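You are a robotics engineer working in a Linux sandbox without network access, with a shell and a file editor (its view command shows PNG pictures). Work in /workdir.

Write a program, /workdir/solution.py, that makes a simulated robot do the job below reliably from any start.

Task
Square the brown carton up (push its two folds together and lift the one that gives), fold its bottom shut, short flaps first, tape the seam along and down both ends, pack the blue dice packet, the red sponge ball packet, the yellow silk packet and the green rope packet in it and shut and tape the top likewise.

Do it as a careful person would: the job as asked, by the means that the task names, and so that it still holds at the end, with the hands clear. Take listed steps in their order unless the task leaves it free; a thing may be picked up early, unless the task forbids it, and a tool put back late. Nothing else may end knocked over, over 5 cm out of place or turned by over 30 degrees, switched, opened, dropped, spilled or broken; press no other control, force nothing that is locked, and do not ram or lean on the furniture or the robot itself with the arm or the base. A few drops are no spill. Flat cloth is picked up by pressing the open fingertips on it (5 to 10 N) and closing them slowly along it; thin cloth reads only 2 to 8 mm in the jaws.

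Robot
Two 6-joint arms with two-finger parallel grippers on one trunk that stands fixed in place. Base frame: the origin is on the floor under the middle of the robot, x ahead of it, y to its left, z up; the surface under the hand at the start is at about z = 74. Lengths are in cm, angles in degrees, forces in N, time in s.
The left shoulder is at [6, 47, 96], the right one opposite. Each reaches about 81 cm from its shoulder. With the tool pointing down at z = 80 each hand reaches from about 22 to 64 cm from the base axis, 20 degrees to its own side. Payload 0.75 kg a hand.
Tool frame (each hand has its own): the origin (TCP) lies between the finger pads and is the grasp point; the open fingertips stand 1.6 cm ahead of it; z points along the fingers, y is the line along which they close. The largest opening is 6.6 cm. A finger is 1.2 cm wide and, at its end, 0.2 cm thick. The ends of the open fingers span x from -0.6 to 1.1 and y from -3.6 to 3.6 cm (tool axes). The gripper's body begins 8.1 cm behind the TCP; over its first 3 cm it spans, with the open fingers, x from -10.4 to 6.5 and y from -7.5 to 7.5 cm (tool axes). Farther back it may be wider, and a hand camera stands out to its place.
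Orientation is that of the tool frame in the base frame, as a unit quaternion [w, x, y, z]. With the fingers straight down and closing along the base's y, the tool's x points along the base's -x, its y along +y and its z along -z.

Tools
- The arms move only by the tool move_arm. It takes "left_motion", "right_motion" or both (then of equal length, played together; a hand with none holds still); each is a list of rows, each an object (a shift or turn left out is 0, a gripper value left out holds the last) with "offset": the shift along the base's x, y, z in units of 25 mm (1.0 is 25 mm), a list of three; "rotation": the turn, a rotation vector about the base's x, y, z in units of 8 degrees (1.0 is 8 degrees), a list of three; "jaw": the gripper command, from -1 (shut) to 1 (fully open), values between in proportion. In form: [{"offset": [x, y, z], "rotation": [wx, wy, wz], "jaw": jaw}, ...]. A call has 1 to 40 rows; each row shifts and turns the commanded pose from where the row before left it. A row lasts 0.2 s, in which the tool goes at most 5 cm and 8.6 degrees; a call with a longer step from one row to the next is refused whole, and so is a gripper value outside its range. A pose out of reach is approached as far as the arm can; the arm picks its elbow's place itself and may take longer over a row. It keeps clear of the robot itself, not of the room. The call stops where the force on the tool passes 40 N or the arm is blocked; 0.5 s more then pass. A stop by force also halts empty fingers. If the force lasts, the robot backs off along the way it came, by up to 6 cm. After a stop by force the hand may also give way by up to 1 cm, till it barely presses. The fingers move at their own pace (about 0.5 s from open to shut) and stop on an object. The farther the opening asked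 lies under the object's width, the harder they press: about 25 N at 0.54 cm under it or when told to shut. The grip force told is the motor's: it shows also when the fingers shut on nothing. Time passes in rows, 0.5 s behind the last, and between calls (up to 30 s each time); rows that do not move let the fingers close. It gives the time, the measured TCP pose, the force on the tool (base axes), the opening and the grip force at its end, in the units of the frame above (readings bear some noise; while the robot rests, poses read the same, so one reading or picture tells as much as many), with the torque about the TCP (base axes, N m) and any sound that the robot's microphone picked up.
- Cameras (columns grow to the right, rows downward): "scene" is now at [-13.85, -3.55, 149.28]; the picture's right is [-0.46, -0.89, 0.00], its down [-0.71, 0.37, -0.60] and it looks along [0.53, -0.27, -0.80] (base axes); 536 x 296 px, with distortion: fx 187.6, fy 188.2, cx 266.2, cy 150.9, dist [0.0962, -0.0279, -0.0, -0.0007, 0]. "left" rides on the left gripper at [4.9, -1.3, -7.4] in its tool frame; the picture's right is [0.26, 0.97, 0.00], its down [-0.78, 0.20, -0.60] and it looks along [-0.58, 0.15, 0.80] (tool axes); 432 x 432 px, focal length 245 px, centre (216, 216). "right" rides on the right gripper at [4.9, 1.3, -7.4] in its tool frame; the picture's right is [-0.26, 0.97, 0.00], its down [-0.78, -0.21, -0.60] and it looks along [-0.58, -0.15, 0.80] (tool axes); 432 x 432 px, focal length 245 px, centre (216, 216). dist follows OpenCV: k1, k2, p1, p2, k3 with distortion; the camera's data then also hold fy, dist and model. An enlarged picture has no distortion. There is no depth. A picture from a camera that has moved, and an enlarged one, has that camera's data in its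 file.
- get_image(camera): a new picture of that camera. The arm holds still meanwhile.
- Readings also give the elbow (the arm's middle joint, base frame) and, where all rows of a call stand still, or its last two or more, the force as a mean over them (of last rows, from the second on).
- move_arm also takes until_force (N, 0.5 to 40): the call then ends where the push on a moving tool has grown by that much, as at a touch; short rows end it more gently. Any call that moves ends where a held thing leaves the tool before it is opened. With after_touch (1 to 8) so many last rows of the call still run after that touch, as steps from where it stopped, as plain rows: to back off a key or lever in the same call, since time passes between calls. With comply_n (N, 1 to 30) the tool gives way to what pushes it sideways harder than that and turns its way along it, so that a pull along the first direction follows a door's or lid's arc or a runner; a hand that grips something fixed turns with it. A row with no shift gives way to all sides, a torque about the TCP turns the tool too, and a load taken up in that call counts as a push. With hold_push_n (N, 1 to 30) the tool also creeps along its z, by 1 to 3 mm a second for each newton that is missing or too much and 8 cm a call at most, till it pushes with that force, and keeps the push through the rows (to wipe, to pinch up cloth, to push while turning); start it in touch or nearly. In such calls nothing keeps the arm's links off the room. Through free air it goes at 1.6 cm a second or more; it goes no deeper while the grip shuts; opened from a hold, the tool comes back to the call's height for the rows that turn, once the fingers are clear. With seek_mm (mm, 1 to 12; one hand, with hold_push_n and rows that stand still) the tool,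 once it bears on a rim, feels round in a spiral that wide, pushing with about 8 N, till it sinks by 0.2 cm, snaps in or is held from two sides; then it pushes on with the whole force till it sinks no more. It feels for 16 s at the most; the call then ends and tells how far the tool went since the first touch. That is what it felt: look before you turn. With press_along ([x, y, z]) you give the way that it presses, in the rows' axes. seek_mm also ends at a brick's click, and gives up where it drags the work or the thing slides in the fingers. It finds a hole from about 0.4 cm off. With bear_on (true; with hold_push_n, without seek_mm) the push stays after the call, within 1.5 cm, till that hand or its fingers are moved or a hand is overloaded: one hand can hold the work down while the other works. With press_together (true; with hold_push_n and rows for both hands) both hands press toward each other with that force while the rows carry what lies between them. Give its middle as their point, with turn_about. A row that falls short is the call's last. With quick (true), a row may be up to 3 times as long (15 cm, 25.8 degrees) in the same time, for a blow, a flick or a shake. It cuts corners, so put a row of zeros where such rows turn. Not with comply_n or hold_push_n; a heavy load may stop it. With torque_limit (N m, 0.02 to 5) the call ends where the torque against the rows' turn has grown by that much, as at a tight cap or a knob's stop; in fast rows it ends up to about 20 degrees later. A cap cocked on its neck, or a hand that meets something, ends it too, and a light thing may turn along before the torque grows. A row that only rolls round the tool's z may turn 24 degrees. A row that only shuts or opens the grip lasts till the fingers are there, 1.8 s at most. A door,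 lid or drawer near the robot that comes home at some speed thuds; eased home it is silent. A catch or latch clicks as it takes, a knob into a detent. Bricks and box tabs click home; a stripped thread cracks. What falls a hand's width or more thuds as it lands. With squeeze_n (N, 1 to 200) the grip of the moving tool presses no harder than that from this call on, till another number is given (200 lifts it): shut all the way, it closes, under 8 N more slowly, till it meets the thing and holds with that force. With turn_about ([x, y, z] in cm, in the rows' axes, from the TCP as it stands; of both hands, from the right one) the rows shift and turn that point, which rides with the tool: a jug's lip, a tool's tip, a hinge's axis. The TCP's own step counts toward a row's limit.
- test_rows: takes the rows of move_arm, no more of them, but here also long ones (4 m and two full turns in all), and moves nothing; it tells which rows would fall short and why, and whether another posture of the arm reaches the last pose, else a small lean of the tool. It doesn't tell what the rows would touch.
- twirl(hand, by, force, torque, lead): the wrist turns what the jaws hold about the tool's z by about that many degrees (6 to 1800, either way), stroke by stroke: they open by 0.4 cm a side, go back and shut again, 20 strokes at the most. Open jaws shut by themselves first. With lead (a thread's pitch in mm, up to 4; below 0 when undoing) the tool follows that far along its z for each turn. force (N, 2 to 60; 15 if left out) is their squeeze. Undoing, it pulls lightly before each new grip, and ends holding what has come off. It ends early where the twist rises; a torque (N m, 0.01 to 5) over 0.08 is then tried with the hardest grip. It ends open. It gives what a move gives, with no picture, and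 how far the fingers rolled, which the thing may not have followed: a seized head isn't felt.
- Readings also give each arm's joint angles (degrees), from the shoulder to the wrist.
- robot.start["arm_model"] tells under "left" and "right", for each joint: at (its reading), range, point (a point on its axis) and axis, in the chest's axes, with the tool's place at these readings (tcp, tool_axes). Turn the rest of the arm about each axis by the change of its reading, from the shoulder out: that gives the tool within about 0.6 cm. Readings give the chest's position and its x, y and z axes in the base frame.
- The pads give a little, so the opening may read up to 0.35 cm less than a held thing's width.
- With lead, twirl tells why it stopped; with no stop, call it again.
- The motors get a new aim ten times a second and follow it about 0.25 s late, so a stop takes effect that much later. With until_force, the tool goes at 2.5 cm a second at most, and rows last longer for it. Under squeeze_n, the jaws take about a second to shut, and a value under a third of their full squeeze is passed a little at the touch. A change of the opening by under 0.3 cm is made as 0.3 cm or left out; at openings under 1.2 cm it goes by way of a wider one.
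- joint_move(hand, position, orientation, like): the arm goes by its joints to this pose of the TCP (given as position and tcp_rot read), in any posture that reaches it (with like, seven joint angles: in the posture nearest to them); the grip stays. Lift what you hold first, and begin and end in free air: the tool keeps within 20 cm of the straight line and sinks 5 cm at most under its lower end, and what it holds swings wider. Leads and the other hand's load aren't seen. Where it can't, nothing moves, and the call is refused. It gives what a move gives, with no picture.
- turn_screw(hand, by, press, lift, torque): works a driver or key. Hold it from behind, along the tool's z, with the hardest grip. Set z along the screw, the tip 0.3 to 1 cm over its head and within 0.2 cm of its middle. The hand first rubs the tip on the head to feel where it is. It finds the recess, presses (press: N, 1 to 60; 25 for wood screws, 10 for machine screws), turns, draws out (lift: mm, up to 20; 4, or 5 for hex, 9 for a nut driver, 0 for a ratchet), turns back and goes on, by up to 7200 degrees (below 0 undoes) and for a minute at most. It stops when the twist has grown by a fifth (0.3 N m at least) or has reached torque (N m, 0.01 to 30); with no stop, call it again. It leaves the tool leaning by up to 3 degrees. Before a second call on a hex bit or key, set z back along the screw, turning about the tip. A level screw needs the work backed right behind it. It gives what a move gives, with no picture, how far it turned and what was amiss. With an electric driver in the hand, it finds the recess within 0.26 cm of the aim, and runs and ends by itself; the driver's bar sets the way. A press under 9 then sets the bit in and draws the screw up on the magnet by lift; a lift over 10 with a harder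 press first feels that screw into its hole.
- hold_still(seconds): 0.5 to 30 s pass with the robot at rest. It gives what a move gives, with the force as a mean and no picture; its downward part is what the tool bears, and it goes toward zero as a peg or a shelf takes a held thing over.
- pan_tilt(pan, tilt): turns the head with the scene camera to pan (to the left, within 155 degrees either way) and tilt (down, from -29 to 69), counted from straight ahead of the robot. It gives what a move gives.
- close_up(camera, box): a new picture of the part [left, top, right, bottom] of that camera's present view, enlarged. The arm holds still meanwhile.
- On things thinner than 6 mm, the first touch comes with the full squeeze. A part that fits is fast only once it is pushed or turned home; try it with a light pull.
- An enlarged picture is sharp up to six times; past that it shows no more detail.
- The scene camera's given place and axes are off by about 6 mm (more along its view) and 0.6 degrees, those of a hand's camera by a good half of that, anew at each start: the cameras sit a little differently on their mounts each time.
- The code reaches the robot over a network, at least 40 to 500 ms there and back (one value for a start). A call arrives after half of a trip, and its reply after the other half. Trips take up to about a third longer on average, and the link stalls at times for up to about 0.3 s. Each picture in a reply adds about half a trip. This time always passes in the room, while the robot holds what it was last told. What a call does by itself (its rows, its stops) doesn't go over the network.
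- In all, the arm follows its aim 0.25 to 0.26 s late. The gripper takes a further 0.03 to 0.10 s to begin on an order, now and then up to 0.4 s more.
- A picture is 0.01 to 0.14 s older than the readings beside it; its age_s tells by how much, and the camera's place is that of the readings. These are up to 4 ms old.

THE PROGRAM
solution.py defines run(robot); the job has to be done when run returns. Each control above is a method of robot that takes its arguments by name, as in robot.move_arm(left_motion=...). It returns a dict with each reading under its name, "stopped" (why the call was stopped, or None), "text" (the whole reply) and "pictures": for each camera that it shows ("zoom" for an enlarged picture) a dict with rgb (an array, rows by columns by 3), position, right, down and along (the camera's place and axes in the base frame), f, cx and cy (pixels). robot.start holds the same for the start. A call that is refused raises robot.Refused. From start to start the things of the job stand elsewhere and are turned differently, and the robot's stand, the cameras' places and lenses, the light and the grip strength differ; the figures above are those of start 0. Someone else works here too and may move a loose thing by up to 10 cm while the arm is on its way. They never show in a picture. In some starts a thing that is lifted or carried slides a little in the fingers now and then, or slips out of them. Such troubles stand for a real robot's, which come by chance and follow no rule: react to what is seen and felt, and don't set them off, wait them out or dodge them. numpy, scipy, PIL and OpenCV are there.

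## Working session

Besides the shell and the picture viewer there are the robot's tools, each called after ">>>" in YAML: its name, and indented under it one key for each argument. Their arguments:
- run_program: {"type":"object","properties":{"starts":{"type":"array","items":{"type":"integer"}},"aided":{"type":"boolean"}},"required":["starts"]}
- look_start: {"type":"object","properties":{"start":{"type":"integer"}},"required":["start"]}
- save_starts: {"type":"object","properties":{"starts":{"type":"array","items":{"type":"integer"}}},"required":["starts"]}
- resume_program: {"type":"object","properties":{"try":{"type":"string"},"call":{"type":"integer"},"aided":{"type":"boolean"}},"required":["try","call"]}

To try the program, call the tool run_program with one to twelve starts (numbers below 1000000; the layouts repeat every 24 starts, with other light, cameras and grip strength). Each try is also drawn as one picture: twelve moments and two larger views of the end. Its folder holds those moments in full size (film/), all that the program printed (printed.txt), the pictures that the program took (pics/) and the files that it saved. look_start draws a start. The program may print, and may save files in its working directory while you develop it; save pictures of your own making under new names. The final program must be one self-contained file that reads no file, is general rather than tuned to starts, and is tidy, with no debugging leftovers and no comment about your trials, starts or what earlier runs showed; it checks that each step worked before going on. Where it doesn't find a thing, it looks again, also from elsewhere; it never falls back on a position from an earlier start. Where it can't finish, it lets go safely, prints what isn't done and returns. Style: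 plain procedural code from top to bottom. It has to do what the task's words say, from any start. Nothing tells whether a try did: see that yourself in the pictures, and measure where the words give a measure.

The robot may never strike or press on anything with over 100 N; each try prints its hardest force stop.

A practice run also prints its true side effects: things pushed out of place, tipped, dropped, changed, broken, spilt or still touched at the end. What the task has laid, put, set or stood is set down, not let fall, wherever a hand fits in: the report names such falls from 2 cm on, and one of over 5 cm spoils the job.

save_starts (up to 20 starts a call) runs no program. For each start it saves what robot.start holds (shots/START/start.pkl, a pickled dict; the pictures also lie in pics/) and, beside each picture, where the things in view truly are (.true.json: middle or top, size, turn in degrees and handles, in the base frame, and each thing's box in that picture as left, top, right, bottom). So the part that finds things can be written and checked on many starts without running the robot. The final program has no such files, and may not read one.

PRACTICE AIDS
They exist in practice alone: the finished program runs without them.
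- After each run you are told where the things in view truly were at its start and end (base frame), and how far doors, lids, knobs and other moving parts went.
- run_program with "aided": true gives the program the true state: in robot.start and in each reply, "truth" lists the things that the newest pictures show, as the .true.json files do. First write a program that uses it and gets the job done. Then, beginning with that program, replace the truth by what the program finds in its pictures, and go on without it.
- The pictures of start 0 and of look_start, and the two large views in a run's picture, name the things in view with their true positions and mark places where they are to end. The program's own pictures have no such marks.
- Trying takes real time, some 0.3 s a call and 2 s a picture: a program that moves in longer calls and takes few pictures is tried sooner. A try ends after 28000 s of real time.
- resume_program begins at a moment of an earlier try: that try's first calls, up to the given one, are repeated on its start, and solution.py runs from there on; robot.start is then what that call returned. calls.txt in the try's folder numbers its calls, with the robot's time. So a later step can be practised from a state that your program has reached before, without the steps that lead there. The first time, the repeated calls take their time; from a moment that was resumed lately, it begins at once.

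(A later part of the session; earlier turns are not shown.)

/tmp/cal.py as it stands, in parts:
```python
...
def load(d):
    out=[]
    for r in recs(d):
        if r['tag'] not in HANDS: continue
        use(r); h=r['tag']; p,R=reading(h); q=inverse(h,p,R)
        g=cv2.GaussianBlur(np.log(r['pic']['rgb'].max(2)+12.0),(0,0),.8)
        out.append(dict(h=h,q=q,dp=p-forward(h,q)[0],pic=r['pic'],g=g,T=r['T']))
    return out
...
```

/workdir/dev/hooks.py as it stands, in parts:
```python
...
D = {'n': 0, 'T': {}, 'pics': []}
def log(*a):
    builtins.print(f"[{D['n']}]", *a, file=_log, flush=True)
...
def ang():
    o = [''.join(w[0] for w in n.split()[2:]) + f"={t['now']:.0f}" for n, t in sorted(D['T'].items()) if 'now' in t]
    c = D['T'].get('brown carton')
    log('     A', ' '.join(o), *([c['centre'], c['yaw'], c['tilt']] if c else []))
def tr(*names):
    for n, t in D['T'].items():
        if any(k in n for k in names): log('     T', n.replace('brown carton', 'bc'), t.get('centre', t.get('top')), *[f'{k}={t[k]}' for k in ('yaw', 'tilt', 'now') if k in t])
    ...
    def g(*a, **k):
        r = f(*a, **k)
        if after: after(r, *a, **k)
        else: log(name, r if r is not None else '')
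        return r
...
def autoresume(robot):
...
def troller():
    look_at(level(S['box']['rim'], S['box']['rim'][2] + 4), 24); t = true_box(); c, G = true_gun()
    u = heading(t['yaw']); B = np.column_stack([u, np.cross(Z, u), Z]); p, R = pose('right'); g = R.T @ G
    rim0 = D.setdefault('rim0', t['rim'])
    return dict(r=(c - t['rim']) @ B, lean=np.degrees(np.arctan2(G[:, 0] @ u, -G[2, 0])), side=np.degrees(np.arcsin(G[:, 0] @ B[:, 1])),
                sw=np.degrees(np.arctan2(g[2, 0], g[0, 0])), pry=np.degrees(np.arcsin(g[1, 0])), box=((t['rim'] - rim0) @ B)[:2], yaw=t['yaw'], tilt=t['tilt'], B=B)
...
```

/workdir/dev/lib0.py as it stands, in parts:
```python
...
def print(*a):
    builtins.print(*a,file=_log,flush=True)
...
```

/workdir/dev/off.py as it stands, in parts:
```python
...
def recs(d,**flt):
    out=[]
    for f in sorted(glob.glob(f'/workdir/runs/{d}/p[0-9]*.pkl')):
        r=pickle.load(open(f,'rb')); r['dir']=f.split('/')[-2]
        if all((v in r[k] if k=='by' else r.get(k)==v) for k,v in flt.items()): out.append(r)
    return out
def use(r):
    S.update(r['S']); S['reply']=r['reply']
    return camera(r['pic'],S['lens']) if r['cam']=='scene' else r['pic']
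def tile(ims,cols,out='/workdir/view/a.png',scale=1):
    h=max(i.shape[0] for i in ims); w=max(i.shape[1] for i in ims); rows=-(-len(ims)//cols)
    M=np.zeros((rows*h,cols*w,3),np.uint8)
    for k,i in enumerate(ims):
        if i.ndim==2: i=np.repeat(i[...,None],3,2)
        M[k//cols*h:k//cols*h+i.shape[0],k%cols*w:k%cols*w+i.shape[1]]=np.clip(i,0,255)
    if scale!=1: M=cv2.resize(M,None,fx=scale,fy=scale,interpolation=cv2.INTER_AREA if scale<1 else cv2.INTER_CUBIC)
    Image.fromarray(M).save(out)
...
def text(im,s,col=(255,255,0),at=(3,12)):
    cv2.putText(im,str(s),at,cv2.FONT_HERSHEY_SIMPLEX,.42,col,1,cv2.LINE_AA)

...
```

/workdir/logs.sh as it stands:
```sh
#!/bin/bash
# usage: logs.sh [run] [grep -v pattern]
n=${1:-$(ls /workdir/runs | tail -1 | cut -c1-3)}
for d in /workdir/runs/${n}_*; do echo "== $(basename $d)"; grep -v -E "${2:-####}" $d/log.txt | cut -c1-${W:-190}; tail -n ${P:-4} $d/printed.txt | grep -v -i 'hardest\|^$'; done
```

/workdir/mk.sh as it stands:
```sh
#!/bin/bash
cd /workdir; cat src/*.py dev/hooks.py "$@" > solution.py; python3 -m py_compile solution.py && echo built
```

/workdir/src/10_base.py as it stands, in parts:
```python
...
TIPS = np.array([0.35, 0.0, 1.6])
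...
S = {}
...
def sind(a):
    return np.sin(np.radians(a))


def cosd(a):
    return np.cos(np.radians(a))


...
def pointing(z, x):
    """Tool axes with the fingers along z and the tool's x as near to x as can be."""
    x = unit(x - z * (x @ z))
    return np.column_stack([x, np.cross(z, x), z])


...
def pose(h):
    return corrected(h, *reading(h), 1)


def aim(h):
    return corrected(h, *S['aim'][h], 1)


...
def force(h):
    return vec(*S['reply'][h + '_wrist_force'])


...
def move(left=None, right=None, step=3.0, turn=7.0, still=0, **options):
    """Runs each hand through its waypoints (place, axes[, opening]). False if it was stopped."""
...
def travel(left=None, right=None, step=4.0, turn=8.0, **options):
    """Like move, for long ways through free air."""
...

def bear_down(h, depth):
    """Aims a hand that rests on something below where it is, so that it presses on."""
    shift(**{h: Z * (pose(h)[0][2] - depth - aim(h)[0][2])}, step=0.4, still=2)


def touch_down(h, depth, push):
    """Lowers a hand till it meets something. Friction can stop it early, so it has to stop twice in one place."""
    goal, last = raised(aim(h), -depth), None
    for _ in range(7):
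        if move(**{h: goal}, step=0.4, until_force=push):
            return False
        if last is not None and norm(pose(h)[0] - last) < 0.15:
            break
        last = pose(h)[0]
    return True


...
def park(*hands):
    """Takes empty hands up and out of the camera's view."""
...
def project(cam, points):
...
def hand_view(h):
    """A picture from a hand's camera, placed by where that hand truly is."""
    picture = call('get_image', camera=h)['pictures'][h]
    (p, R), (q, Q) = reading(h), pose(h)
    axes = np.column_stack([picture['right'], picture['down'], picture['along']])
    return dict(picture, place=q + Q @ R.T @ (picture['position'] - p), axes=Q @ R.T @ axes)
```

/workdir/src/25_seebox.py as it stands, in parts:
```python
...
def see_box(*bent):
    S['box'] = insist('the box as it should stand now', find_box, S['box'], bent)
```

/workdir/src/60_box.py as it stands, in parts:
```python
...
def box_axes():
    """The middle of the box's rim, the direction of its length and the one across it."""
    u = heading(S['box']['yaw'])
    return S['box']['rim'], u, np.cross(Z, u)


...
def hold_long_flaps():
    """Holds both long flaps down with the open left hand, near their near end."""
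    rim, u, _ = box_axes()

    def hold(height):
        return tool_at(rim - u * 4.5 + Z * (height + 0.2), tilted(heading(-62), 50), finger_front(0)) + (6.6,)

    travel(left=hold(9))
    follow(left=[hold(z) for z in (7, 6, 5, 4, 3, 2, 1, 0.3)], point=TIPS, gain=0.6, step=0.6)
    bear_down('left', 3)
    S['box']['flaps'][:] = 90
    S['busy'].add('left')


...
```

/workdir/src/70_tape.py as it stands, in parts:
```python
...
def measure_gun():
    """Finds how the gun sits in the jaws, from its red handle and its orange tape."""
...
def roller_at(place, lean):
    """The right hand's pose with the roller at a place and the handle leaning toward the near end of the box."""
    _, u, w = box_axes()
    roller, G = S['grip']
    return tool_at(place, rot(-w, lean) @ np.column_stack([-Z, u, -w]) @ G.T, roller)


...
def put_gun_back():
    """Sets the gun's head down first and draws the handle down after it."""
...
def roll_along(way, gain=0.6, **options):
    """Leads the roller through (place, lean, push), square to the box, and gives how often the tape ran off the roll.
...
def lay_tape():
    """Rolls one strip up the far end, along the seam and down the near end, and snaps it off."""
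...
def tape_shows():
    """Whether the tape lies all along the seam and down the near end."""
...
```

```bash
cd /workdir && ./logs.sh 103 NONE | sed 's/  */ /g; s/\[ /[/g'
```

```text
== 103_start0
[241] 102_start0 tape 0.06
[243] gun [48.5 -56.9 76.9] 6 err [0.3 0.4] -1
[250] gun_lies_at True
[254] #### ck gun t=469.4
[255] box [38.5 -15.8 91.6] -9 fit 0.50 err [0.1 0.1] 1 skew -3/-3 [90 90 89 90] [93 91 90 90]
[257] seat [47.3 -0.8 -0.5 -1. ] 67 true tilt 100 est 81.1
[260] [15.5 -0. 3. ] 8 e[15.2 0.4 2.1] T[14.5 1.1 2.5] l5 sw48 pry1 g2.17 b[0. 0.] -10 F[-15 -8 -12] L9 
[262] [15.5 -0. 3. ] 8 e[15.3 0.1 2.1] T[14.4 0.8 2.6] l4 sw49 pry1 g2.17 b[0. 0.] -10 F[-10 -5 -12] L8 
[263] seat [47.7 -1.2 -0.4 -1.6] 94 true tilt 90 est 89.9
[265] [15. 0.6 0. ] 8 e[15.1 0.1 -1.7] T[14.2 0.6 -1. ] l5 sw48 pry0 g2.17 b[0. 0.] -10 F[23 13 4] L9 
[267] [15. 0.6 -2.5] 8 e[14.9 0.4 -3. ] T[13.9 0.7 -2.3] l5 sw48 pry1 g2.17 b[0. 0.] -10 F[21 13 2] L9 
[269] [15. 0.6 -4.5] 8 e[14.8 0.5 -4.8] T[13.6 0.9 -4. ] l5 sw48 pry1 g2.17 b[0. 0.] -10 F[20 12 1] L8 
[271] [15. 0.6 -5.6] 8 e[14.7 0.9 -5.5] T[13.7 1.4 -4.8] l6 sw49 pry1 g2.17 b[0. 0.] -10 F[18 11 0] L9 
[273] [12.6 0.6 -5.6] 8 e[13.7 0.7 -5.3] T[12.8 1. -4.6] l6 sw48 pry1 g2.17 b[0. 0.] -10 F[19 11 0] L8 
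[275] [12.6 0.6 -5.6] 8 e[13.5 0.1 -5.5] T[12.5 0.5 -4.8] l7 sw48 pry1 g2.17 b[0. 0.] -10 F[19 9 -3] L8 
[277] [12.6 0.6 -5.6] 8 e[13.1 0. -5.3] T[12.6 0.6 -4.7] l9 sw49 pry-1 g2.17 b[0. 0.] -10 F[21 10 -1] L9 
[279] [12.6 0.6 -5.6] 8 e[12.2 -0.1 -5.3] T[12.5 0.3 -4.7] l11 sw48 pry-2 g2.21 b[-0.3 -0.1] -10 F[20 9 -2] L9 
[279] wall
[281] [12.6 0. -4.2] 8 e[11.6 -0.4 -4.7] T[12.3 0.1 -4.1] l10 sw48 pry-1 g2.21 b[-0.9 -0.1] -10 F[8 3 -10] L8 R
[283] [12.6 0. -2.7] 8 e[11.6 -0.2 -3. ] T[12.5 0.2 -2.4] l11 sw48 pry-2 g2.21 b[-0.9 -0.1] -10 F[8 3 -11] L7 
[285] [12.6 0. -1.2] 8 e[11.6 0. -0.8] T[12.4 0.3 -0.2] l11 sw48 pry-2 g2.21 b[-0.9 -0.1] -10 F[3 1 -10] L9 
[285] start_tape False
[287] [11.9 -0. 0. ] 10 e[11. 0.4 0.4] T[11.9 0.8 1. ] l12 sw48 pry-2 g2.21 b[-0.9 -0.1] -10 F[17 9 2] L9 
[289] [11.7 0. 1. ] 12 e[11.3 0.2 0.5] T[11.7 0.6 1. ] l11 sw48 pry-1 g2.19 b[-0.9 -0.1] -10 F[9 5 -6] L8 
[291] [11.1 -0. 1.6] 14 e[11.1 0.4 1.8] T[11.1 0.8 2.3] l12 sw48 pry0 g2.17 b[-0.9 -0.1] -10 F[17 11 2] L9 
[293] [10.1 0. 1.6] 15 e[9.9 0.3 1.7] T[9.9 0.7 2.2] l13 sw48 pry0 g2.17 b[-0.9 -0.1] -10 F[15 10 2] L9 
[293] rim
[294] seat [47.2 -1.1 -0.5 -1.2] 51 true tilt 90 est 89.6
[296] [8.8 -0. 1.6] 15 e[8.9 -0.1 1.1] T[8.9 0.5 1.5] l14 sw48 pry1 g2.17 b[-0.9 -0.1] -10 F[14 11 2] L8 
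[298] [6.8 -0. 1.6] 15 e[7.2 0.1 1.1] T[7.3 0.5 1.5] l15 sw48 pry0 g2.17 b[-0.9 -0.1] -10 F[12 9 4] L9 
[299] >> heard: snap, rip
[300] [4.5 -0. 1.6] 15 e[5.2 0.3 1.1] T[5.3 0.8 1.5] l15 sw48 pry0 g2.17 b[-0.9 -0.1] -10 F[8 7 8] L8 RS
[308] aside
[309] seat [47. -1.2 -0.5 0. ] 61 true tilt 92 est 89.1
[311] [1.9 -0. 1.6] 15 e[2.4 0.3 1. ] T[2.8 0.6 1.5] l16 sw47 pry0 g2.17 b[-0.9 -0.1] -10 F[8 6 7] L7 R
[313] [-0.7 -0. 1.6] 15 e[-0.4 0.1 1. ] T[0.1 0.6 1.5] l15 sw48 pry0 g2.17 b[-0.9 -0.1] -10 F[8 6 9] L8 R
[315] [-3.3 -0. 1.6] 15 e[-3.1 0.1 1. ] T[-2.6 0.5 1.5] l15 sw48 pry1 g2.17 b[-0.9 -0.1] -10 F[7 6 9] L8 R
[317] [-5.9 -0. 1.6] 15 e[-5.9 -0. 1. ] T[-5.3 0.3 1.5] l15 sw48 pry0 g2.17 b[-0.9 -0.1] -10 F[7 6 9] L8 R
[319] [-8.5 -0. 1.6] 15 e[-8.7 0. 0.9] T[-8.2 0.3 1.5] l14 sw47 pry0 g2.17 b[-0.9 -0.1] -10 F[6 6 8] L7 R
[321] [-11.1 -0. 1.6] 15 e[-11. -0. 1.] T[-10.2 0.2 1.5] l16 sw48 pry-0 g2.17 b[-0.9 -0.1] -10 F[5 5 10] L8 R
[321] near
[323] [-12.5 -0. 1.5] 18 e[-13.8 -0.4 0.2] T[-13.3 -0.2 0.8] l15 sw47 pry0 g2.17 b[-0.9 -0.1] -10 F[3 11 -1] L8 
[325] [-13.5 -0. 1.4] 25 e[-14. -0.1 0.8] T[-13.6 0.1 1.3] l24 sw47 pry0 g2.17 b[-0.9 -0.1] -10 F[2 10 -1] L9 
[327] [-14. -0. 1.1] 35 e[-14.3 0.2 1. ] T[-13.9 0.3 1.4] l34 sw48 pry0 g2.17 b[-0.9 -0.1] -10 F[1 6 -1] L8 
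[329] [-14.3 -0. 0.7] 47 e[-14.5 -0.2 0.8] T[-14.1 -0. 1.2] l46 sw47 pry0 g2.17 b[-0.9 -0.1] -10 F[1 0 0] L8 
[331] [-14.4 -0. 0.3] 59 e[-14.3 -0.1 0.2] T[-14. 0.1 0.3] l58 sw48 pry1 g2.17 b[-0.9 -0.1] -10 F[1 1 0] L7 
[333] [-14.3 -0. 0. ] 69 e[-14. -0.1 -0.1] T[-13.8 0.1 -0.1] l69 sw48 pry1 g2.17 b[-0.9 -0.1] -10 F[1 -2 0] L8 
[335] [-13.4 -0. -0.1] 69 e[-13.3 -0.1 -0.3] T[-13. -0.1 -0.4] l69 sw47 pry1 g2.17 b[-0.9 -0.1] -10 F[-8 6 -8] L8 
[337] [-12.4 -0. -0.1] 69 e[-12.9 0.2 -0.5] T[-12.7 0.1 -0.7] l68 sw47 pry1 g2.17 b[-0.9 -0.1] -10 F[-11 7 -9] L7 
[337] over
[339] [-12.4 -0. -0.1] 69 e[-12.7 0.3 -0.6] T[-12.7 0. -1. ] l67 sw46 pry2 g2.19 b[-0.9 -0.1] -10 F[-10 7 -9] L8 
[341] [-12.4 -0. -0.3] 69 e[-12.3 0.3 -0.8] T[-12.7 0.1 -1.4] l66 sw45 pry2 g2.21 b[-0.7 -0.2] -9 F[-11 8 -8] L7 
[343] [-12.4 -0. -1.2] 69 e[-12. 0.4 -1.5] T[-12.8 0.2 -2.6] l64 sw45 pry4 g2.23 b[-0.6 -0.2] -9 F[-7 3 -2] L7 
[345] [-12.4 -0. -2.2] 69 e[-11.2 0.4 -2.4] T[-12.8 0.3 -3.7] l63 sw45 pry5 g2.25 b[0.1 -0.2] -8 F[-8 2 -1] L8 
[347] [-12.4 -0. -3.2] 69 e[-10.5 0.4 -3.4] T[-12.7 0.4 -4.7] l63 sw44 pry5 g2.26 b[0.7 -0.3] -7 F[-7 2 -3] L7 
[347] down
[350] >> heard: snap
[355] taped
[356] box [39.1 -16. 91.6] -7 fit 0.63 err [-0. 0.3] 0 skew -1/-1 [90 90 89 86] [90 91 89 90]
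[357] tape_shows False
```

```bash
cd /workdir && cat > dev/x1.py <<'E'
def press(F):
    move(left=aim('left'), hold_push_n=F, press_along=[0,0,-1], bear_on=True, still=15)
    rim,u,w=box_axes(); B=np.column_stack([u,w,Z]); p,R=pose('left'); t=troller()
    log('press',F,'tip',(p+R@TIPS-rim)@B,'tilt %.0f'%np.degrees(np.arccos(-R[2,2])),'F',force('left')@B,'box',t['box'],t['yaw'],t['tilt']); ang()
def run(robot):
    autoresume(robot); D['stage']='tape'; D['at']=S['box']['rim']
    see_box(); rim,u,w=box_axes(); B=np.column_stack([u,w,Z]); p,R=pose('left')
    log('tip',(p+R@TIPS-rim)@B,'tilt %.0f'%np.degrees(np.arccos(-R[2,2])),'F',force('left')@B, 'lag',(aim('left')[0]-p)@B)
    for F in (5,10,15): press(F)
    at=lambda a,h,s=0: rim+u*a+Z*h+w*s
    S.update(lag=np.zeros(3), twist=np.zeros(3))
    travel(right=roller_at(at(15, 4) - w * 18, 8), step=2, turn=5); measure_gun()
    for push,L in ((2,8),(3,8),(4,8),(4,3)):
        D['dbg']=0
        move(right=roller_at(at(15.5, 3), L), step=2, still=2)
        roll_along([(at(15.5, 3), L, 0)] * 2); measure_gun()
        roll_along([(at(15, z), L, 0) for z in (0, -2.5, -4.5, -5.8)])
        roll_along([(at(12.6, -5.8), L, k) for k in (1, -0.1, -push / 2)])
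        log('push',push,L); D['dbg']=1
        roll_along([(at(12.6, z), L, -push) for z in (-5.8,-4.6,-3.4,-2.2,-1)])
        D['dbg']=0; S['lag'] *= Z
        roll_along([(at(16, z), L, 0) for z in (-1, 5, 11)], gain=0)
E
./mk.sh dev/x1.py
```

```text
built
```

>>> resume_program:
  try: "103_start0"
  call: 254
  aided: true

```text
start 0: the program ran to its end; ended at 605 s after 105 calls; force stops 0; side effects: post carton back bottom is still touched; post carton front bottom is still touched; post gun is still touched; picture: runs/104_start0/film.png
truly, at the start (base frame, cm): brown carton middle [41.4, -26.1, 74.2], turned -71.0 degrees; blue dice packet middle [30.9, 4.9, 76.0], turned -96.0 degrees; brown carton inside top [37.2, -27.6, 81.8], turned -71.0 degrees; red sponge ball packet middle [38.2, 9.2, 76.5], turned -101.0 degrees; yellow silk packet middle [43.9, 3.2, 75.8], turned -97.0 degrees; green rope packet middle [50.7, 6.2, 76.3], turned -102.0 degrees; stock tray middle [40.7, 5.8, 74.6], turned -99.0 degrees; brown carton left bottom flap middle [32.3, -25.5, 74.8], turned to 0.0 degrees (shut 90.0, open 0.0); brown carton front bottom flap middle [33.0, -29.0, 74.2], turned to 0.0 degrees (shut 90.0, open 0.0); brown carton left wall middle [40.3, -22.8, 74.8], turned to 2.0 degrees (shut 90.0, open 0.0); brown carton back bottom flap middle [37.9, -43.2, 75.1], turned to 0.0 degrees (shut 90.0, open 0.0); brown carton back wall middle [46.3, -40.3, 75.1], turned to 178.0 degrees (shut 90.0, open 0.0); brown carton left top flap middle [48.3, -20.0, 74.8], turned to 0.0 degrees (shut 90.0, open 0.0); brown carton front top flap middle [49.8, -23.2, 74.2], turned to 0.0 degrees (shut 90.0, open 0.0); brown carton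 back top flap middle [54.7, -37.4, 75.1], turned to 0.0 degrees (shut 90.0, open 0.0); red tape gun middle [48.2, -57.3, 76.9], turned 7.0 degrees
truly, at the end (base frame, cm): brown carton middle [36.8, -23.5, 86.6], turned -9.0 degrees; blue dice packet middle [30.9, 4.9, 76.0], turned -96.0 degrees; brown carton inside top [38.0, -15.9, 91.1], turned -9.0 degrees; red sponge ball packet middle [38.2, 9.2, 76.5], turned -101.0 degrees; yellow silk packet middle [43.9, 3.2, 75.8], turned -97.0 degrees; green rope packet middle [50.7, 6.2, 76.3], turned -102.0 degrees; brown carton left bottom flap middle [30.4, -14.5, 91.2], turned to 91.1 degrees (shut 90.0, open 0.0); brown carton back bottom flap middle [38.0, -12.0, 91.7], turned to 90.4 degrees (shut 90.0, open 0.0); brown carton front bottom flap middle [37.4, -19.7, 91.7], turned to 90.4 degrees (shut 90.0, open 0.0); red tape gun middle [52.8, -20.8, 111.6], turned 73.0 degrees; brown carton left wall middle [26.6, -14.1, 86.6], turned to 92.3 degrees (shut 90.0, open 0.0); brown carton back wall middle [38.6, -8.2, 86.6], turned to 87.7 degrees (shut 90.0, open 0.0); brown carton right bottom flap middle [45.0, -17.1, 91.1], turned to 93.0 degrees (shut 90.0, open 0.0); brown carton left top flap middle [26.6, -14.1, 78.1], turned to 0.0 degrees (shut 90.0, open 0.0); brown carton front top flap middle [36.8, -23.3, 77.8], turned to 2.2 degrees (shut 90.0, open 0.0); brown carton back top flap middle [38.6, -8.2, 77.8], turned to 0.1 degrees (shut 90.0, open 0.0)
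truly, parts that move: brown carton left bottom flap turns from 90 (shut) to 0 (open) degrees: 0 at the start, 0 to 91.1 on the way, 91.1 at the end; brown carton front bottom flap turns from 90 (shut) to 0 (open) degrees: 0 at the start, 0 to 90.4 on the way, 90.4 at the end; brown carton left wall turns from 90 (shut) to 0 (open) degrees: 2 at the start, 2 to 92.3 on the way, 92.3 at the end; brown carton back bottom flap turns from 90 (shut) to 0 (open) degrees: 0 at the start, 0 to 90.4 on the way, 90.4 at the end; brown carton back wall turns from 90 (shut) to 0 (open) degrees: 178 at the start, 87.7 to 178 on the way, 87.7 at the end; brown carton left top flap turns from 90 (shut) to 0 (open) degrees: 0 at the start, 0 to 0 on the way, 0 at the end; brown carton front top flap turns from 90 (shut) to 0 (open) degrees: 0 at the start, 0 to 2.4 on the way, 2.2 at the end; brown carton back top flap turns from 90 (shut) to 0 (open) degrees: 0 at the start, 0 to 1.2 on the way, 0.1 at the end
```

```bash
cd /workdir && cat > lg.sh <<'E'
#!/bin/bash
/workdir/logs.sh "$1" "${2:-NONE}" | sed 's/  */ /g; s/\[ /[/g; s/\. / /g; s/\.\]/]/g; s/-0 /0 /g'
E
chmod +x lg.sh; ./lg.sh
```

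```text
== 104_start0
[254] 103_start0 gun 0.05
[255] box [38.5 -15.8 91.6] -9 fit 0.50 err [0.1 0.1] 1 skew -3/-3 [90 90 88 91] [93 91 90 90]
[255] tip [-3.5 -0.5 0.9] tilt 51 F [-0.5 0.6 8.2] lag [-0.7 0.6 -2.2]
[257] press 5 tip [-3.5 -0.5 0.9] tilt 51 F [-2 2.9 8.3] box [0 0] -10.000000000000007 90
[257] A bbf=90 btf=1 bw=88 fbf=90 ftf=2 lbf=91 ltf=0 lw=92 rbf=93 rtf=0 rw=92 [37.4, -23.5, 86.6] -10.0 90
[259] press 10 tip [-3.5 -0.7 0.9] tilt 52 F [3 -4.1 13.4] box [0 0] -10.000000000000007 90
[259] A bbf=90 btf=1 bw=88 fbf=90 ftf=2 lbf=91 ltf=0 lw=92 rbf=93 rtf=0 rw=92 [37.4, -23.5, 86.6] -10.0 90
[261] press 15 tip [-3.3 -1 0.9] tilt 54 F [2.7 -3 17.1] box [0 0] -10.000000000000007 90
[261] A bbf=90 btf=1 bw=88 fbf=90 ftf=2 lbf=91 ltf=0 lw=92 rbf=93 rtf=0 rw=92 [37.4, -23.5, 86.6] -10.0 90
[263] seat [47.1 -1 -0.4 -1.3] 68 true tilt 100 est 81.6
[267] seat [47.7 -1.2 -0.5 -2 ] 94 true tilt 90 est 90.0
[274] push 2 8
[276] [12.6 0 -5.8] 8 e[12.2 -0.5 -5.6] T[12.4 -0.1 -5 ] l13 sw48 pry-3 g2.25 b[0 0] -10 F[19 9 -1] L17 
[278] [12.6 0 -4.6] 8 e[12 -0.5 -4.9] T[12.4 -0.1 -4.3] l13 sw48 pry-4 g2.25 b[0 0] -10 F[6 2 -11] L17 R
[280] [12.6 0 -3.4] 8 e[12 -0.3 -3.7] T[12.5 0 -3 ] l14 sw48 pry-4 g2.26 b[0 0] -10 F[7 2 -11] L16 R
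[282] [12.6 0 -2.2] 8 e[11.9 -0.3 -2.3] T[12.4 0.3 -1.7] l14 sw49 pry-4 g2.26 b[0 0] -10 F[10 3 -9] L18 
[284] [12.6 0 -1 ] 8 e[11.9 -0.1 -0.8] T[12.6 0.2 -0.2] l14 sw48 pry-5 g2.26 b[0 0] -10 F[5 1 -10] L18 
[287] >> heard: snap
[291] seat [47.8 -1.7 -0.5 -2.3] 96 true tilt 91 est 89.1
[298] push 3 8
[300] [12.6 0 -5.8] 8 e[11.7 -0.6 -5.6] T[12.5 0 -5 ] l15 sw49 pry-5 g2.29 b[0 0] -10 F[20 9 -2] L17 
[302] [12.6 0 -4.6] 8 e[11.3 -0.8 -5.1] T[12.5 -0.1 -4.5] l15 sw49 pry-6 g2.33 b[0 0] -10 F[10 3 -11] L18 
[304] [12.6 0 -3.4] 8 e[11.3 -0.5 -3.4] T[12.5 0.4 -2.7] l16 sw50 pry-6 g2.31 b[0 0] -10 F[10 3 -11] L18 R
[306] [12.6 0 -2.2] 8 e[11.3 -0.4 -1.9] T[12.5 0.5 -1.2] l16 sw50 pry-6 g2.31 b[0 0] -10 F[6 0 -11] L16 R
[308] [12.6 0 -1 ] 8 e[11.1 0.1 -0.4] T[12.2 1 0.3] l16 sw50 pry-6 g2.31 b[0 0] -10 F[2 -2 -8] L17 
[315] seat [48.7 -1.8 -0.6 -1.7] 96 true tilt 92 est 88.7
[317] >> heard: snap
[322] push 4 8
[324] [12.6 0 -5.8] 8 e[10.6 -0.7 -5.3] T[12.3 0.3 -4.9] l15 sw52 pry-5 g2.33 b[-0.6 0 ] -9 F[20 10 -3] L18 
[326] [12.6 0 -4.6] 8 e[10.6 -1 -5 ] T[12.7 0.2 -4.5] l17 sw52 pry-6 g2.33 b[-0.6 -0.1] -9 F[13 5 -10] L19 
[328] [12.6 0 -3.4] 8 e[10.4 -0.6 -3.5] T[12.4 0.4 -2.9] l17 sw52 pry-6 g2.33 b[-0.6 -0.1] -9 F[9 2 -12] L18 R
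[330] [12.6 0 -2.2] 8 e[10.4 -0.6 -2.3] T[12.5 0.4 -1.8] l17 sw52 pry-6 g2.31 b[-0.6 -0.1] -9 F[13 4 -9] L18 
[332] [12.6 0 -1 ] 8 e[10.3 -0.3 -0.9] T[12.4 0.6 -0.3] l17 sw51 pry-6 g2.31 b[-0.6 -0.1] -9 F[9 2 -11] L18 R
[339] seat [50.7 -1.9 -0.7 -2.7] 92 true tilt 94 est 87.1
[342] >> heard: snap
[346] push 4 3
[348] [12.6 0 -5.8] 3 e[10.7 -0.7 -5.4] T[12.4 0 -5 ] l9 sw52 pry-6 g2.29 b[-0.6 -0.1] -9 F[23 10 -1] L17 
[350] [12.6 0 -4.6] 3 e[10.8 -0.9 -5 ] T[12.4 -0.1 -4.7] l10 sw52 pry-6 g2.29 b[-0.6 -0.1] -9 F[11 3 -10] L18 R
[352] [12.6 0 -3.4] 3 e[10.6 -0.8 -3.5] T[12.4 0 -3.2] l11 sw53 pry-6 g2.33 b[-0.6 -0.1] -9 F[12 3 -11] L17 R
[354] [12.6 0 -2.2] 3 e[10.5 -0.5 -2 ] T[12.5 0.1 -1.6] l11 sw52 pry-7 g2.33 b[-0.6 -0.1] -9 F[10 2 -9] L17 R
[356] [12.6 0 -1 ] 3 e[10.5 -0.3 -1 ] T[12.6 0.3 -0.6] l12 sw52 pry-7 g2.33 b[-0.6 -0.1] -9 F[8 1 -10] L18 
```

```bash
cd /workdir && cat > /tmp/a.py <<'E'
import json,glob
for s in range(24):
    T={}
    for f in glob.glob(f'/workdir/shots/{s}/**/*.true.json',recursive=True):
        d=json.load(open(f)); 
        for t in (d if isinstance(d,list) else d.get('things',d.get('truth',[]))): T[t['name']]=t
    l=T.get('carton leaflet'); g=T.get('red tape gun'); tr=T.get('stock tray')
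    print(s, l and (l.get('centre'),l.get('size'),l.get('yaw'),l.get('tilt')), 'gun',g and (g['centre'][:2],g['yaw']), 'tray',tr and (tr['centre'][:2],tr['yaw']))
E
python3 /tmp/a.py
```

```text
0 None gun ([48.2, -57.3], 7.0) tray ([40.7, 5.8], -99.0)
1 None gun ([54.1, -47.1], 3.0) tray ([49.9, 15.8], 1.0)
2 None gun None tray ([50.1, 24.5], -85.0)
3 ([80.4, -12.4, 87.3], [42.0, 19.3, 26.5], -91.0, 0) gun ([51.4, -48.3], 29.0) tray ([48.2, 15.8], 102.0)
4 ([74.7, -12.8, 87.3], [42.0, 19.3, 26.5], -89.0, 0) gun ([44.4, -43.8], 17.0) tray ([48.3, 14.0], 0.0)
5 None gun None tray ([50.1, 17.6], -96.0)
6 None gun ([50.8, -43.2], 8.0) tray ([44.1, 19.8], 175.0)
7 None gun None tray ([48.9, 9.8], 89.0)
8 None gun ([48.2, -49.5], 11.0) tray ([40.3, 16.4], -97.0)
9 None gun ([56.0, -58.0], 10.0) tray None
10 None gun None tray ([55.7, 7.6], -94.0)
11 None gun None tray ([52.0, 18.0], 77.0)
12 None gun None tray None
13 None gun ([48.1, -45.7], 9.0) tray ([39.2, 13.1], 105.0)
14 None gun None tray None
15 None gun ([48.3, -48.2], 16.0) tray ([44.4, 16.8], -97.0)
16 None gun ([51.9, -51.3], 10.0) tray ([44.3, 10.5], -87.0)
17 None gun ([48.3, -54.0], 5.0) tray ([43.0, 10.0], 102.0)
18 None gun None tray ([50.1, 20.9], 102.0)
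19 ([79.9, -16.7, 87.3], [42.0, 19.3, 26.5], -84.0, 0) gun ([51.3, -58.0], 11.0) tray ([37.3, 14.0], -3.0)
20 None gun ([43.1, -48.6], 13.0) tray ([39.7, 13.8], -90.0)
21 None gun ([44.3, -37.6], 12.0) tray ([43.7, 21.3], -89.0)
22 None gun None tray ([39.0, 17.5], -90.0)
23 None gun ([49.0, -40.8], 22.0) tray ([45.4, 18.6], -91.0)
```

View /workdir/runs/104_start0/film.png

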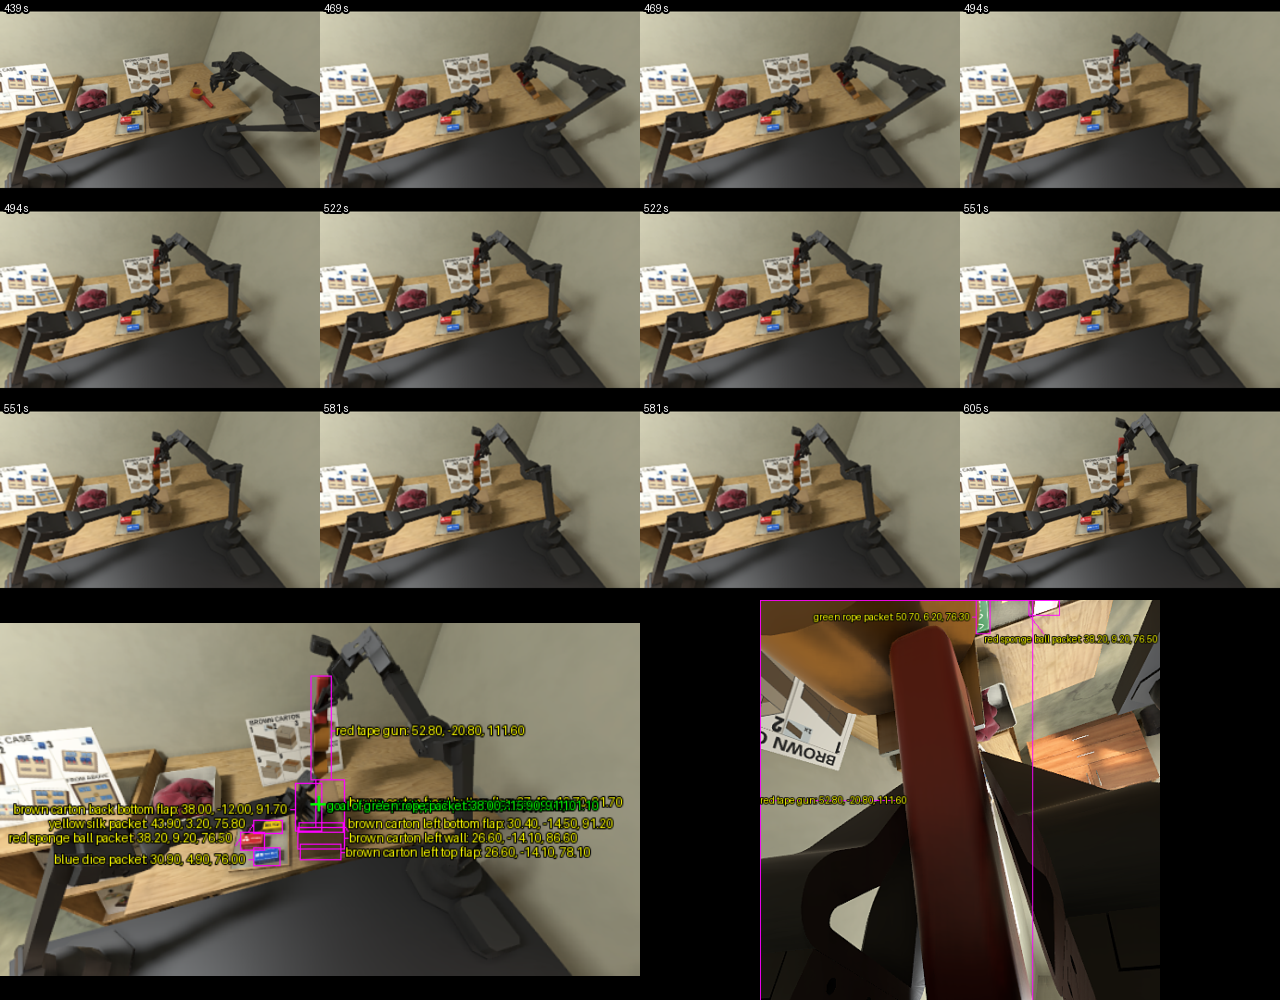

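```bash
cd /workdir && python3 - <<'E'
s=open('src/10_base.py').read()
old=s[s.index('def bear_down'):s.index('def touch_down')]
new='''def bear_down(h, push):
    """Has a hand that rests on something press it down, and keep pressing while the other one works."""
    move(**{h: aim(h)}, hold_push_n=push, press_along=[0, 0, -1], bear_on=True, still=20)


'''
s=s.replace(old,new); open('src/10_base.py','w').write(s)
s=open('src/60_box.py').read(); s=s.replace("bear_down('left', 3)","bear_down('left', 18)"); open('src/60_box.py','w').write(s)
s=open('src/70_tape.py').read(); s=s.replace("bear_down('left', 3)","bear_down('left', 18)"); open('src/70_tape.py','w').write(s)
E
cat > dev/x1.py <<'E'
def far_view():
    rim,u,w=box_axes()
    R=pointing(w*cosd(35)-Z*sind(35),u)
    travel(right=[(rim+u*15-w*16+Z*14,R,6.6),(rim+u*15.5-w*7+Z*2,R)],still=3)
    c=hand_view('right'); park('right'); return c
def run(robot):
    autoresume(robot); D['stage']='tape'; D['at']=S['box']['rim']
    bear_down('left',18); D['dbg']=1
    globals()['DBG']=lambda *a,**k: log(a[0])
    f=start_tape
    globals()['start_tape']=lambda l,p: f(l,2.5) or True
    lay_tape(); tape_shows(); put_gun_back(); far_view()
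E
./mk.sh dev/x1.py
```

```text
built
```

>>> resume_program:
  try: "103_start0"
  call: 254
  aided: true

```text
start 0: the program ran to its end; ended at 636 s after 119 calls; force stops 1, the hardest at 40 N; side effects: none; picture: runs/105_start0/film.png
truly, at the start (base frame, cm): brown carton middle [41.4, -26.1, 74.2], turned -71.0 degrees; blue dice packet middle [30.9, 4.9, 76.0], turned -96.0 degrees; brown carton inside top [37.2, -27.6, 81.8], turned -71.0 degrees; red sponge ball packet middle [38.2, 9.2, 76.5], turned -101.0 degrees; yellow silk packet middle [43.9, 3.2, 75.8], turned -97.0 degrees; green rope packet middle [50.7, 6.2, 76.3], turned -102.0 degrees; stock tray middle [40.7, 5.8, 74.6], turned -99.0 degrees; brown carton left bottom flap middle [32.3, -25.5, 74.8], turned to 0.0 degrees (shut 90.0, open 0.0); brown carton front bottom flap middle [33.0, -29.0, 74.2], turned to 0.0 degrees (shut 90.0, open 0.0); brown carton left wall middle [40.3, -22.8, 74.8], turned to 2.0 degrees (shut 90.0, open 0.0); brown carton back bottom flap middle [37.9, -43.2, 75.1], turned to 0.0 degrees (shut 90.0, open 0.0); brown carton back wall middle [46.3, -40.3, 75.1], turned to 178.0 degrees (shut 90.0, open 0.0); brown carton left top flap middle [48.3, -20.0, 74.8], turned to 0.0 degrees (shut 90.0, open 0.0); brown carton front top flap middle [49.8, -23.2, 74.2], turned to 0.0 degrees (shut 90.0, open 0.0); brown carton back top flap middle [54.7, -37.4, 75.1], turned to 0.0 degrees (shut 90.0, open 0.0); red tape gun middle [48.2, -57.3, 76.9], turned 7.0 degrees
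truly, at the end (base frame, cm): brown carton middle [37.4, -23.5, 86.6], turned -10.0 degrees; blue dice packet middle [30.9, 4.9, 76.0], turned -96.0 degrees; brown carton inside top [38.6, -15.9, 91.1], turned -10.0 degrees; red sponge ball packet middle [38.2, 9.2, 76.5], turned -101.0 degrees; yellow silk packet middle [43.9, 3.2, 75.8], turned -97.0 degrees; green rope packet middle [50.7, 6.2, 76.3], turned -102.0 degrees; brown carton front bottom flap middle [38.0, -19.7, 91.7], turned to 90.3 degrees (shut 90.0, open 0.0); red tape gun middle [48.7, -56.9, 76.9], turned 4.0 degrees; brown carton left bottom flap middle [31.1, -14.5, 91.3], turned to 91.1 degrees (shut 90.0, open 0.0); brown carton front top flap middle [37.4, -23.4, 77.8], turned to 1.3 degrees (shut 90.0, open 0.0); brown carton right bottom flap middle [45.6, -17.2, 91.1], turned to 93.0 degrees (shut 90.0, open 0.0); brown carton left wall middle [27.3, -14.0, 86.6], turned to 92.2 degrees (shut 90.0, open 0.0); brown carton back bottom flap middle [38.7, -12.0, 91.7], turned to 90.3 degrees (shut 90.0, open 0.0); brown carton right wall middle [49.4, -17.7, 86.6], turned to 92.2 degrees (shut 90.0, open 0.0)
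truly, parts that move: brown carton left bottom flap turns from 90 (shut) to 0 (open) degrees: 0 at the start, 0 to 91.1 on the way, 91.1 at the end; brown carton front bottom flap turns from 90 (shut) to 0 (open) degrees: 0 at the start, 0 to 90.4 on the way, 90.3 at the end; brown carton left wall turns from 90 (shut) to 0 (open) degrees: 2 at the start, 2 to 92.3 on the way, 92.2 at the end; brown carton back bottom flap turns from 90 (shut) to 0 (open) degrees: 0 at the start, 0 to 90.4 on the way, 90.3 at the end; brown carton back wall turns from 90 (shut) to 0 (open) degrees: 178 at the start, 87.7 to 178 on the way, 87.8 at the end; brown carton left top flap turns from 90 (shut) to 0 (open) degrees: 0 at the start, 0 to 0 on the way, 0 at the end; brown carton front top flap turns from 90 (shut) to 0 (open) degrees: 0 at the start, 0 to 2 on the way, 1.3 at the end; brown carton back top flap turns from 90 (shut) to 0 (open) degrees: 0 at the start, 0 to 1.6 on the way, 1.5 at the end
```

```bash
cd /workdir && ./lg.sh | awk 'NR<=3 || /wall|over|down|near|rim|aside|shows|heard|box|STOP|seat/ || /g2\.[23]/ || / R$/'; cat > dev/lastp.py <<'E'
import sys
exec(open('/workdir/dev/off.py').read())
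# usage: lastp.py run 'fn1,fn2' cols [scale]
ims=[]
for d in sorted(glob.glob('/workdir/runs/'+sys.argv[1])):
  for r in recs(d.split('/')[-1]):
    if any(k in r['by'] for k in sys.argv[2].split(',')) and 'see_box' not in r['by'] and 'find_box' not in r['by']:
        im=r['pic']['rgb'].copy(); text(im,f"{r['dir']} {r['n']}"); ims.append(im)
tile(ims,int(sys.argv[3]),scale=float(sys.argv[4]) if len(sys.argv)>4 else 1); print(len(ims))
E
python3 dev/lastp.py '105*' tape_shows,far_view 2
```

```text
== 105_start0
[254] 103_start0 gun 0.05
[256] box [38.4 -15.7 91.6] -9 fit 0.49 err [0.1 0.2] 1 skew -3/-3 [90 90 88 90] [93 91 90 90]
[258] seat [47.3 -1 -0.5 -1.2] 69 true tilt 100 est 81.4
[264] seat [47.7 -1.2 -0.5 -2.1] 95 true tilt 90 est 89.8
[280] [12.6 0.6 -5.6] 8 e[11.9 0 -5.3] T[12.4 0.6 -4.7] l14 sw49 pry-4 g2.28 b[0 0] -10 F[18 9 -1] L20 R
[280] wall
[282] [12.6 0 -4.2] 8 e[11.4 -0.3 -4.6] T[12.5 0.2 -3.7] l16 sw48 pry-6 g2.31 b[0 0] -10 F[15 7 -6] L21 
[284] [12.6 0 -2.7] 8 e[11.4 -0.1 -2.9] T[12.6 0.3 -2.2] l16 sw48 pry-6 g2.31 b[0 0] -10 F[7 2 -11] L20 
[286] [12.6 0 -1.2] 8 e[11.4 -0.1 -1.1] T[12.4 0.3 -0.4] l15 sw48 pry-6 g2.31 b[0 0] -10 F[7 1 -11] L21 
[288] [11.7 0 0 ] 10 e[10.9 0.3 0.1] T[11.9 0.9 0.8] l16 sw49 pry-6 g2.31 b[0 0] -10 F[8 3 -5] L20 
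[290] [11.5 0 1 ] 12 e[11.1 0.4 1.1] T[10.1 0.5 1.5] l10 sw47 pry0 g2.17 b[0 0] -10 F[3 2 -7] L21 R
[294] rim
[295] seat [46.6 -1.1 -0.5 -1.7] 55 true tilt 89 est 88.8
[299] [6.6 0 1.6] 15 e[7.1 0.2 1.3] T[5.9 0.9 1.5] l14 sw48 pry1 g2.17 b[0 0] -10 F[12 8 5] L21 R
[309] aside
[310] seat [46.4 -1.3 -0.5 -0.2] 61 true tilt 91 est 89.1
[312] [1.7 0 1.6] 15 e[2.1 0.4 1 ] T[1.6 0.6 1.5] l15 sw47 pry0 g2.17 b[0 0] -10 F[8 6 9] L21 R
[314] [-0.9 0 1.6] 15 e[-0.6 0.1 1 ] T[-1 0.3 1.5] l16 sw47 pry0 g2.17 b[0 0] -10 F[8 4 10] L21 R
[316] [-3.5 0 1.6] 15 e[-3.1 0.1 0.9] T[-3.3 0.1 1.5] l16 sw46 pry0 g2.17 b[0 0] -10 F[5 5 11] L20 R
[318] [-6.1 0 1.6] 15 e[-6 0 1] T[-6.1 0 1.5] l16 sw46 pry-1 g2.17 b[0 0] -10 F[5 5 11] L20 R
[320] [-8.7 0 1.6] 15 e[-8.9 0 0.9] T[-9.1 0 1.5] l15 sw46 pry-1 g2.17 b[0 0] -10 F[5 4 11] L20 R
[322] near
[338] over
[344] [-12.6 0 -1.2] 69 e[-11.5 0.3 -1.5] T[-12.5 -0.5 -2.3] l66 sw44 pry3 g2.21 b[0 0.1] -10 F[-8 3 -4] L20 
[346] [-12.6 0 -2.2] 69 e[-10.8 0.2 -2.5] T[-12.7 -1 -4.5] l61 sw43 pry7 g2.31 b[0 0.1] -10 F[-8 2 -3] L21 
[348] [-12.6 0 -3.2] 69 e[-10.3 0.5 -3.5] T[-12.8 -1.1 -6 ] l59 sw42 pry9 g2.35 b[0 0.1] -10 F[-8 1 -2] L20 
[348] down
[350] >> heard: snap
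[353] STOP row 5 (left hand): at 40 N call move
[358] box [39 -13.4 91.6] -10 fit 0.51 err [0.3 2.6] 0 skew -1/-1 [90 90 88 89] [90 91 88 90]
[359] tape_shows False
2
```

View /workdir/view/a.png

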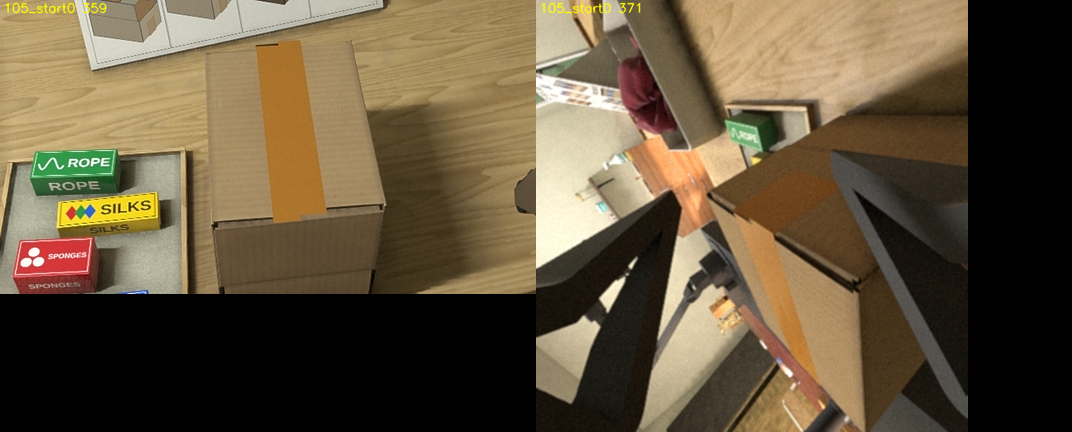

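```bash
cd /workdir && grep -E '^\[(32[0-9]|33[0-9]|34[0-9])\]' runs/105*/log.txt | sed 's/  */ /g; s/\[ /[/g' | cut -c1-120; cat > /tmp/a.py <<'E'
exec(open('/workdir/dev/off.py').read())
ims=[]
for d,ns in (('105_start0',(322,324,338,342,344,348)),('103_start0',(300,357))):
    R={r['n']:r for r in recs(d)}
    for n in ns:
        r=R[n]; cam=use(r); rim,u,w=box_axes(); c=project(cam,rim-u*(8 if n!=300 else -6)).astype(int)
        im=r['pic']['rgb']; 
        if n!=357: im=cv2.resize(im[max(0,c[1]-60):c[1]+60,max(0,c[0]-80):c[0]+80],None,fx=3,fy=3,interpolation=cv2.INTER_CUBIC)
        im=im.copy(); text(im,f'{d[:3]} {n}'); ims.append(im)
tile(ims,4,scale=0.9)
E
python3 /tmp/a.py
```

```text
[320] [-8.7 -0. 1.6] 15 e[-8.9 0. 0.9] T[-9.1 0. 1.5] l15 sw46 pry-1 g2.17 b[-0. 0.] -10 F[5 4 11] L20 R
[322] [-11.3 0. 1.6] 15 e[-12.8 -0.4 -0.1] T[-13.1 -0.6 0.3] l12 sw46 pry-0 g2.17 b[-0. 0.1] -10 F[2 3 0] L21 
[322] near
[324] [-12.7 0. 1.5] 18 e[-13.5 -0.4 0.5] T[-13.9 -0.4 1. ] l16 sw47 pry0 g2.17 b[-0. 0.1] -10 F[2 6 -7] L20 
[326] [-13.7 0. 1.4] 25 e[-14.1 0.1 1.2] T[-14.6 -0. 1.6] l24 sw46 pry0 g2.17 b[-0. 0.1] -10 F[1 11 1] L20 
[328] [-14.2 0. 1.1] 35 e[-14.3 0.1 1.4] T[-14.8 -0.2 1.6] l34 sw46 pry0 g2.17 b[-0. 0.1] -10 F[1 2 0] L20 
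[330] [-14.5 -0. 0.7] 47 e[-14.6 -0.1 0.6] T[-15.3 -0.3 0.7] l46 sw46 pry1 g2.17 b[-0. 0.1] -10 F[3 0 0] L20 
[332] [-14.6 0. 0.3] 59 e[-14.4 -0.2 0.1] T[-15.3 -0.3 -0. ] l57 sw46 pry1 g2.17 b[-0. 0.1] -10 F[2 1 0] L20 
[334] [-14.5 -0. 0. ] 69 e[-14.2 0.1 0. ] T[-14.9 -0.2 -0.1] l68 sw46 pry1 g2.17 b[-0. 0.1] -10 F[1 1 0] L20 
[336] [-13.6 0. -0.1] 69 e[-13.3 -0.3 -0.3] T[-14. -0.4 -0.5] l69 sw47 pry1 g2.17 b[-0. 0.1] -10 F[-7 7 -9] L19 
[338] [-12.6 0. -0.1] 69 e[-12.4 -0.2 -0.4] T[-13.1 -0.4 -0.5] l69 sw47 pry1 g2.17 b[-0. 0.1] -10 F[-9 7 -8] L20 
[338] over
[340] [-12.6 0. -0.1] 69 e[-11.9 -0.1 -0.4] T[-12.8 -0.3 -0.8] l68 sw46 pry1 g2.17 b[-0. 0.1] -10 F[-9 7 -8] L19 
[342] [-12.6 0. -0.3] 69 e[-11.7 0.1 -0.8] T[-12.6 -0.5 -1.2] l67 sw45 pry2 g2.17 b[-0. 0.1] -10 F[-10 8 -8] L21 
[344] [-12.6 0. -1.2] 69 e[-11.5 0.3 -1.5] T[-12.5 -0.5 -2.3] l66 sw44 pry3 g2.21 b[-0. 0.1] -10 F[-8 3 -4] L20 
[346] [-12.6 0. -2.2] 69 e[-10.8 0.2 -2.5] T[-12.7 -1. -4.5] l61 sw43 pry7 g2.31 b[-0. 0.1] -10 F[-8 2 -3] L21 
[348] [-12.6 0. -3.2] 69 e[-10.3 0.5 -3.5] T[-12.8 -1.1 -6. ] l59 sw42 pry9 g2.35 b[-0. 0.1] -10 F[-8 1 -2] L20 
[348] down
```

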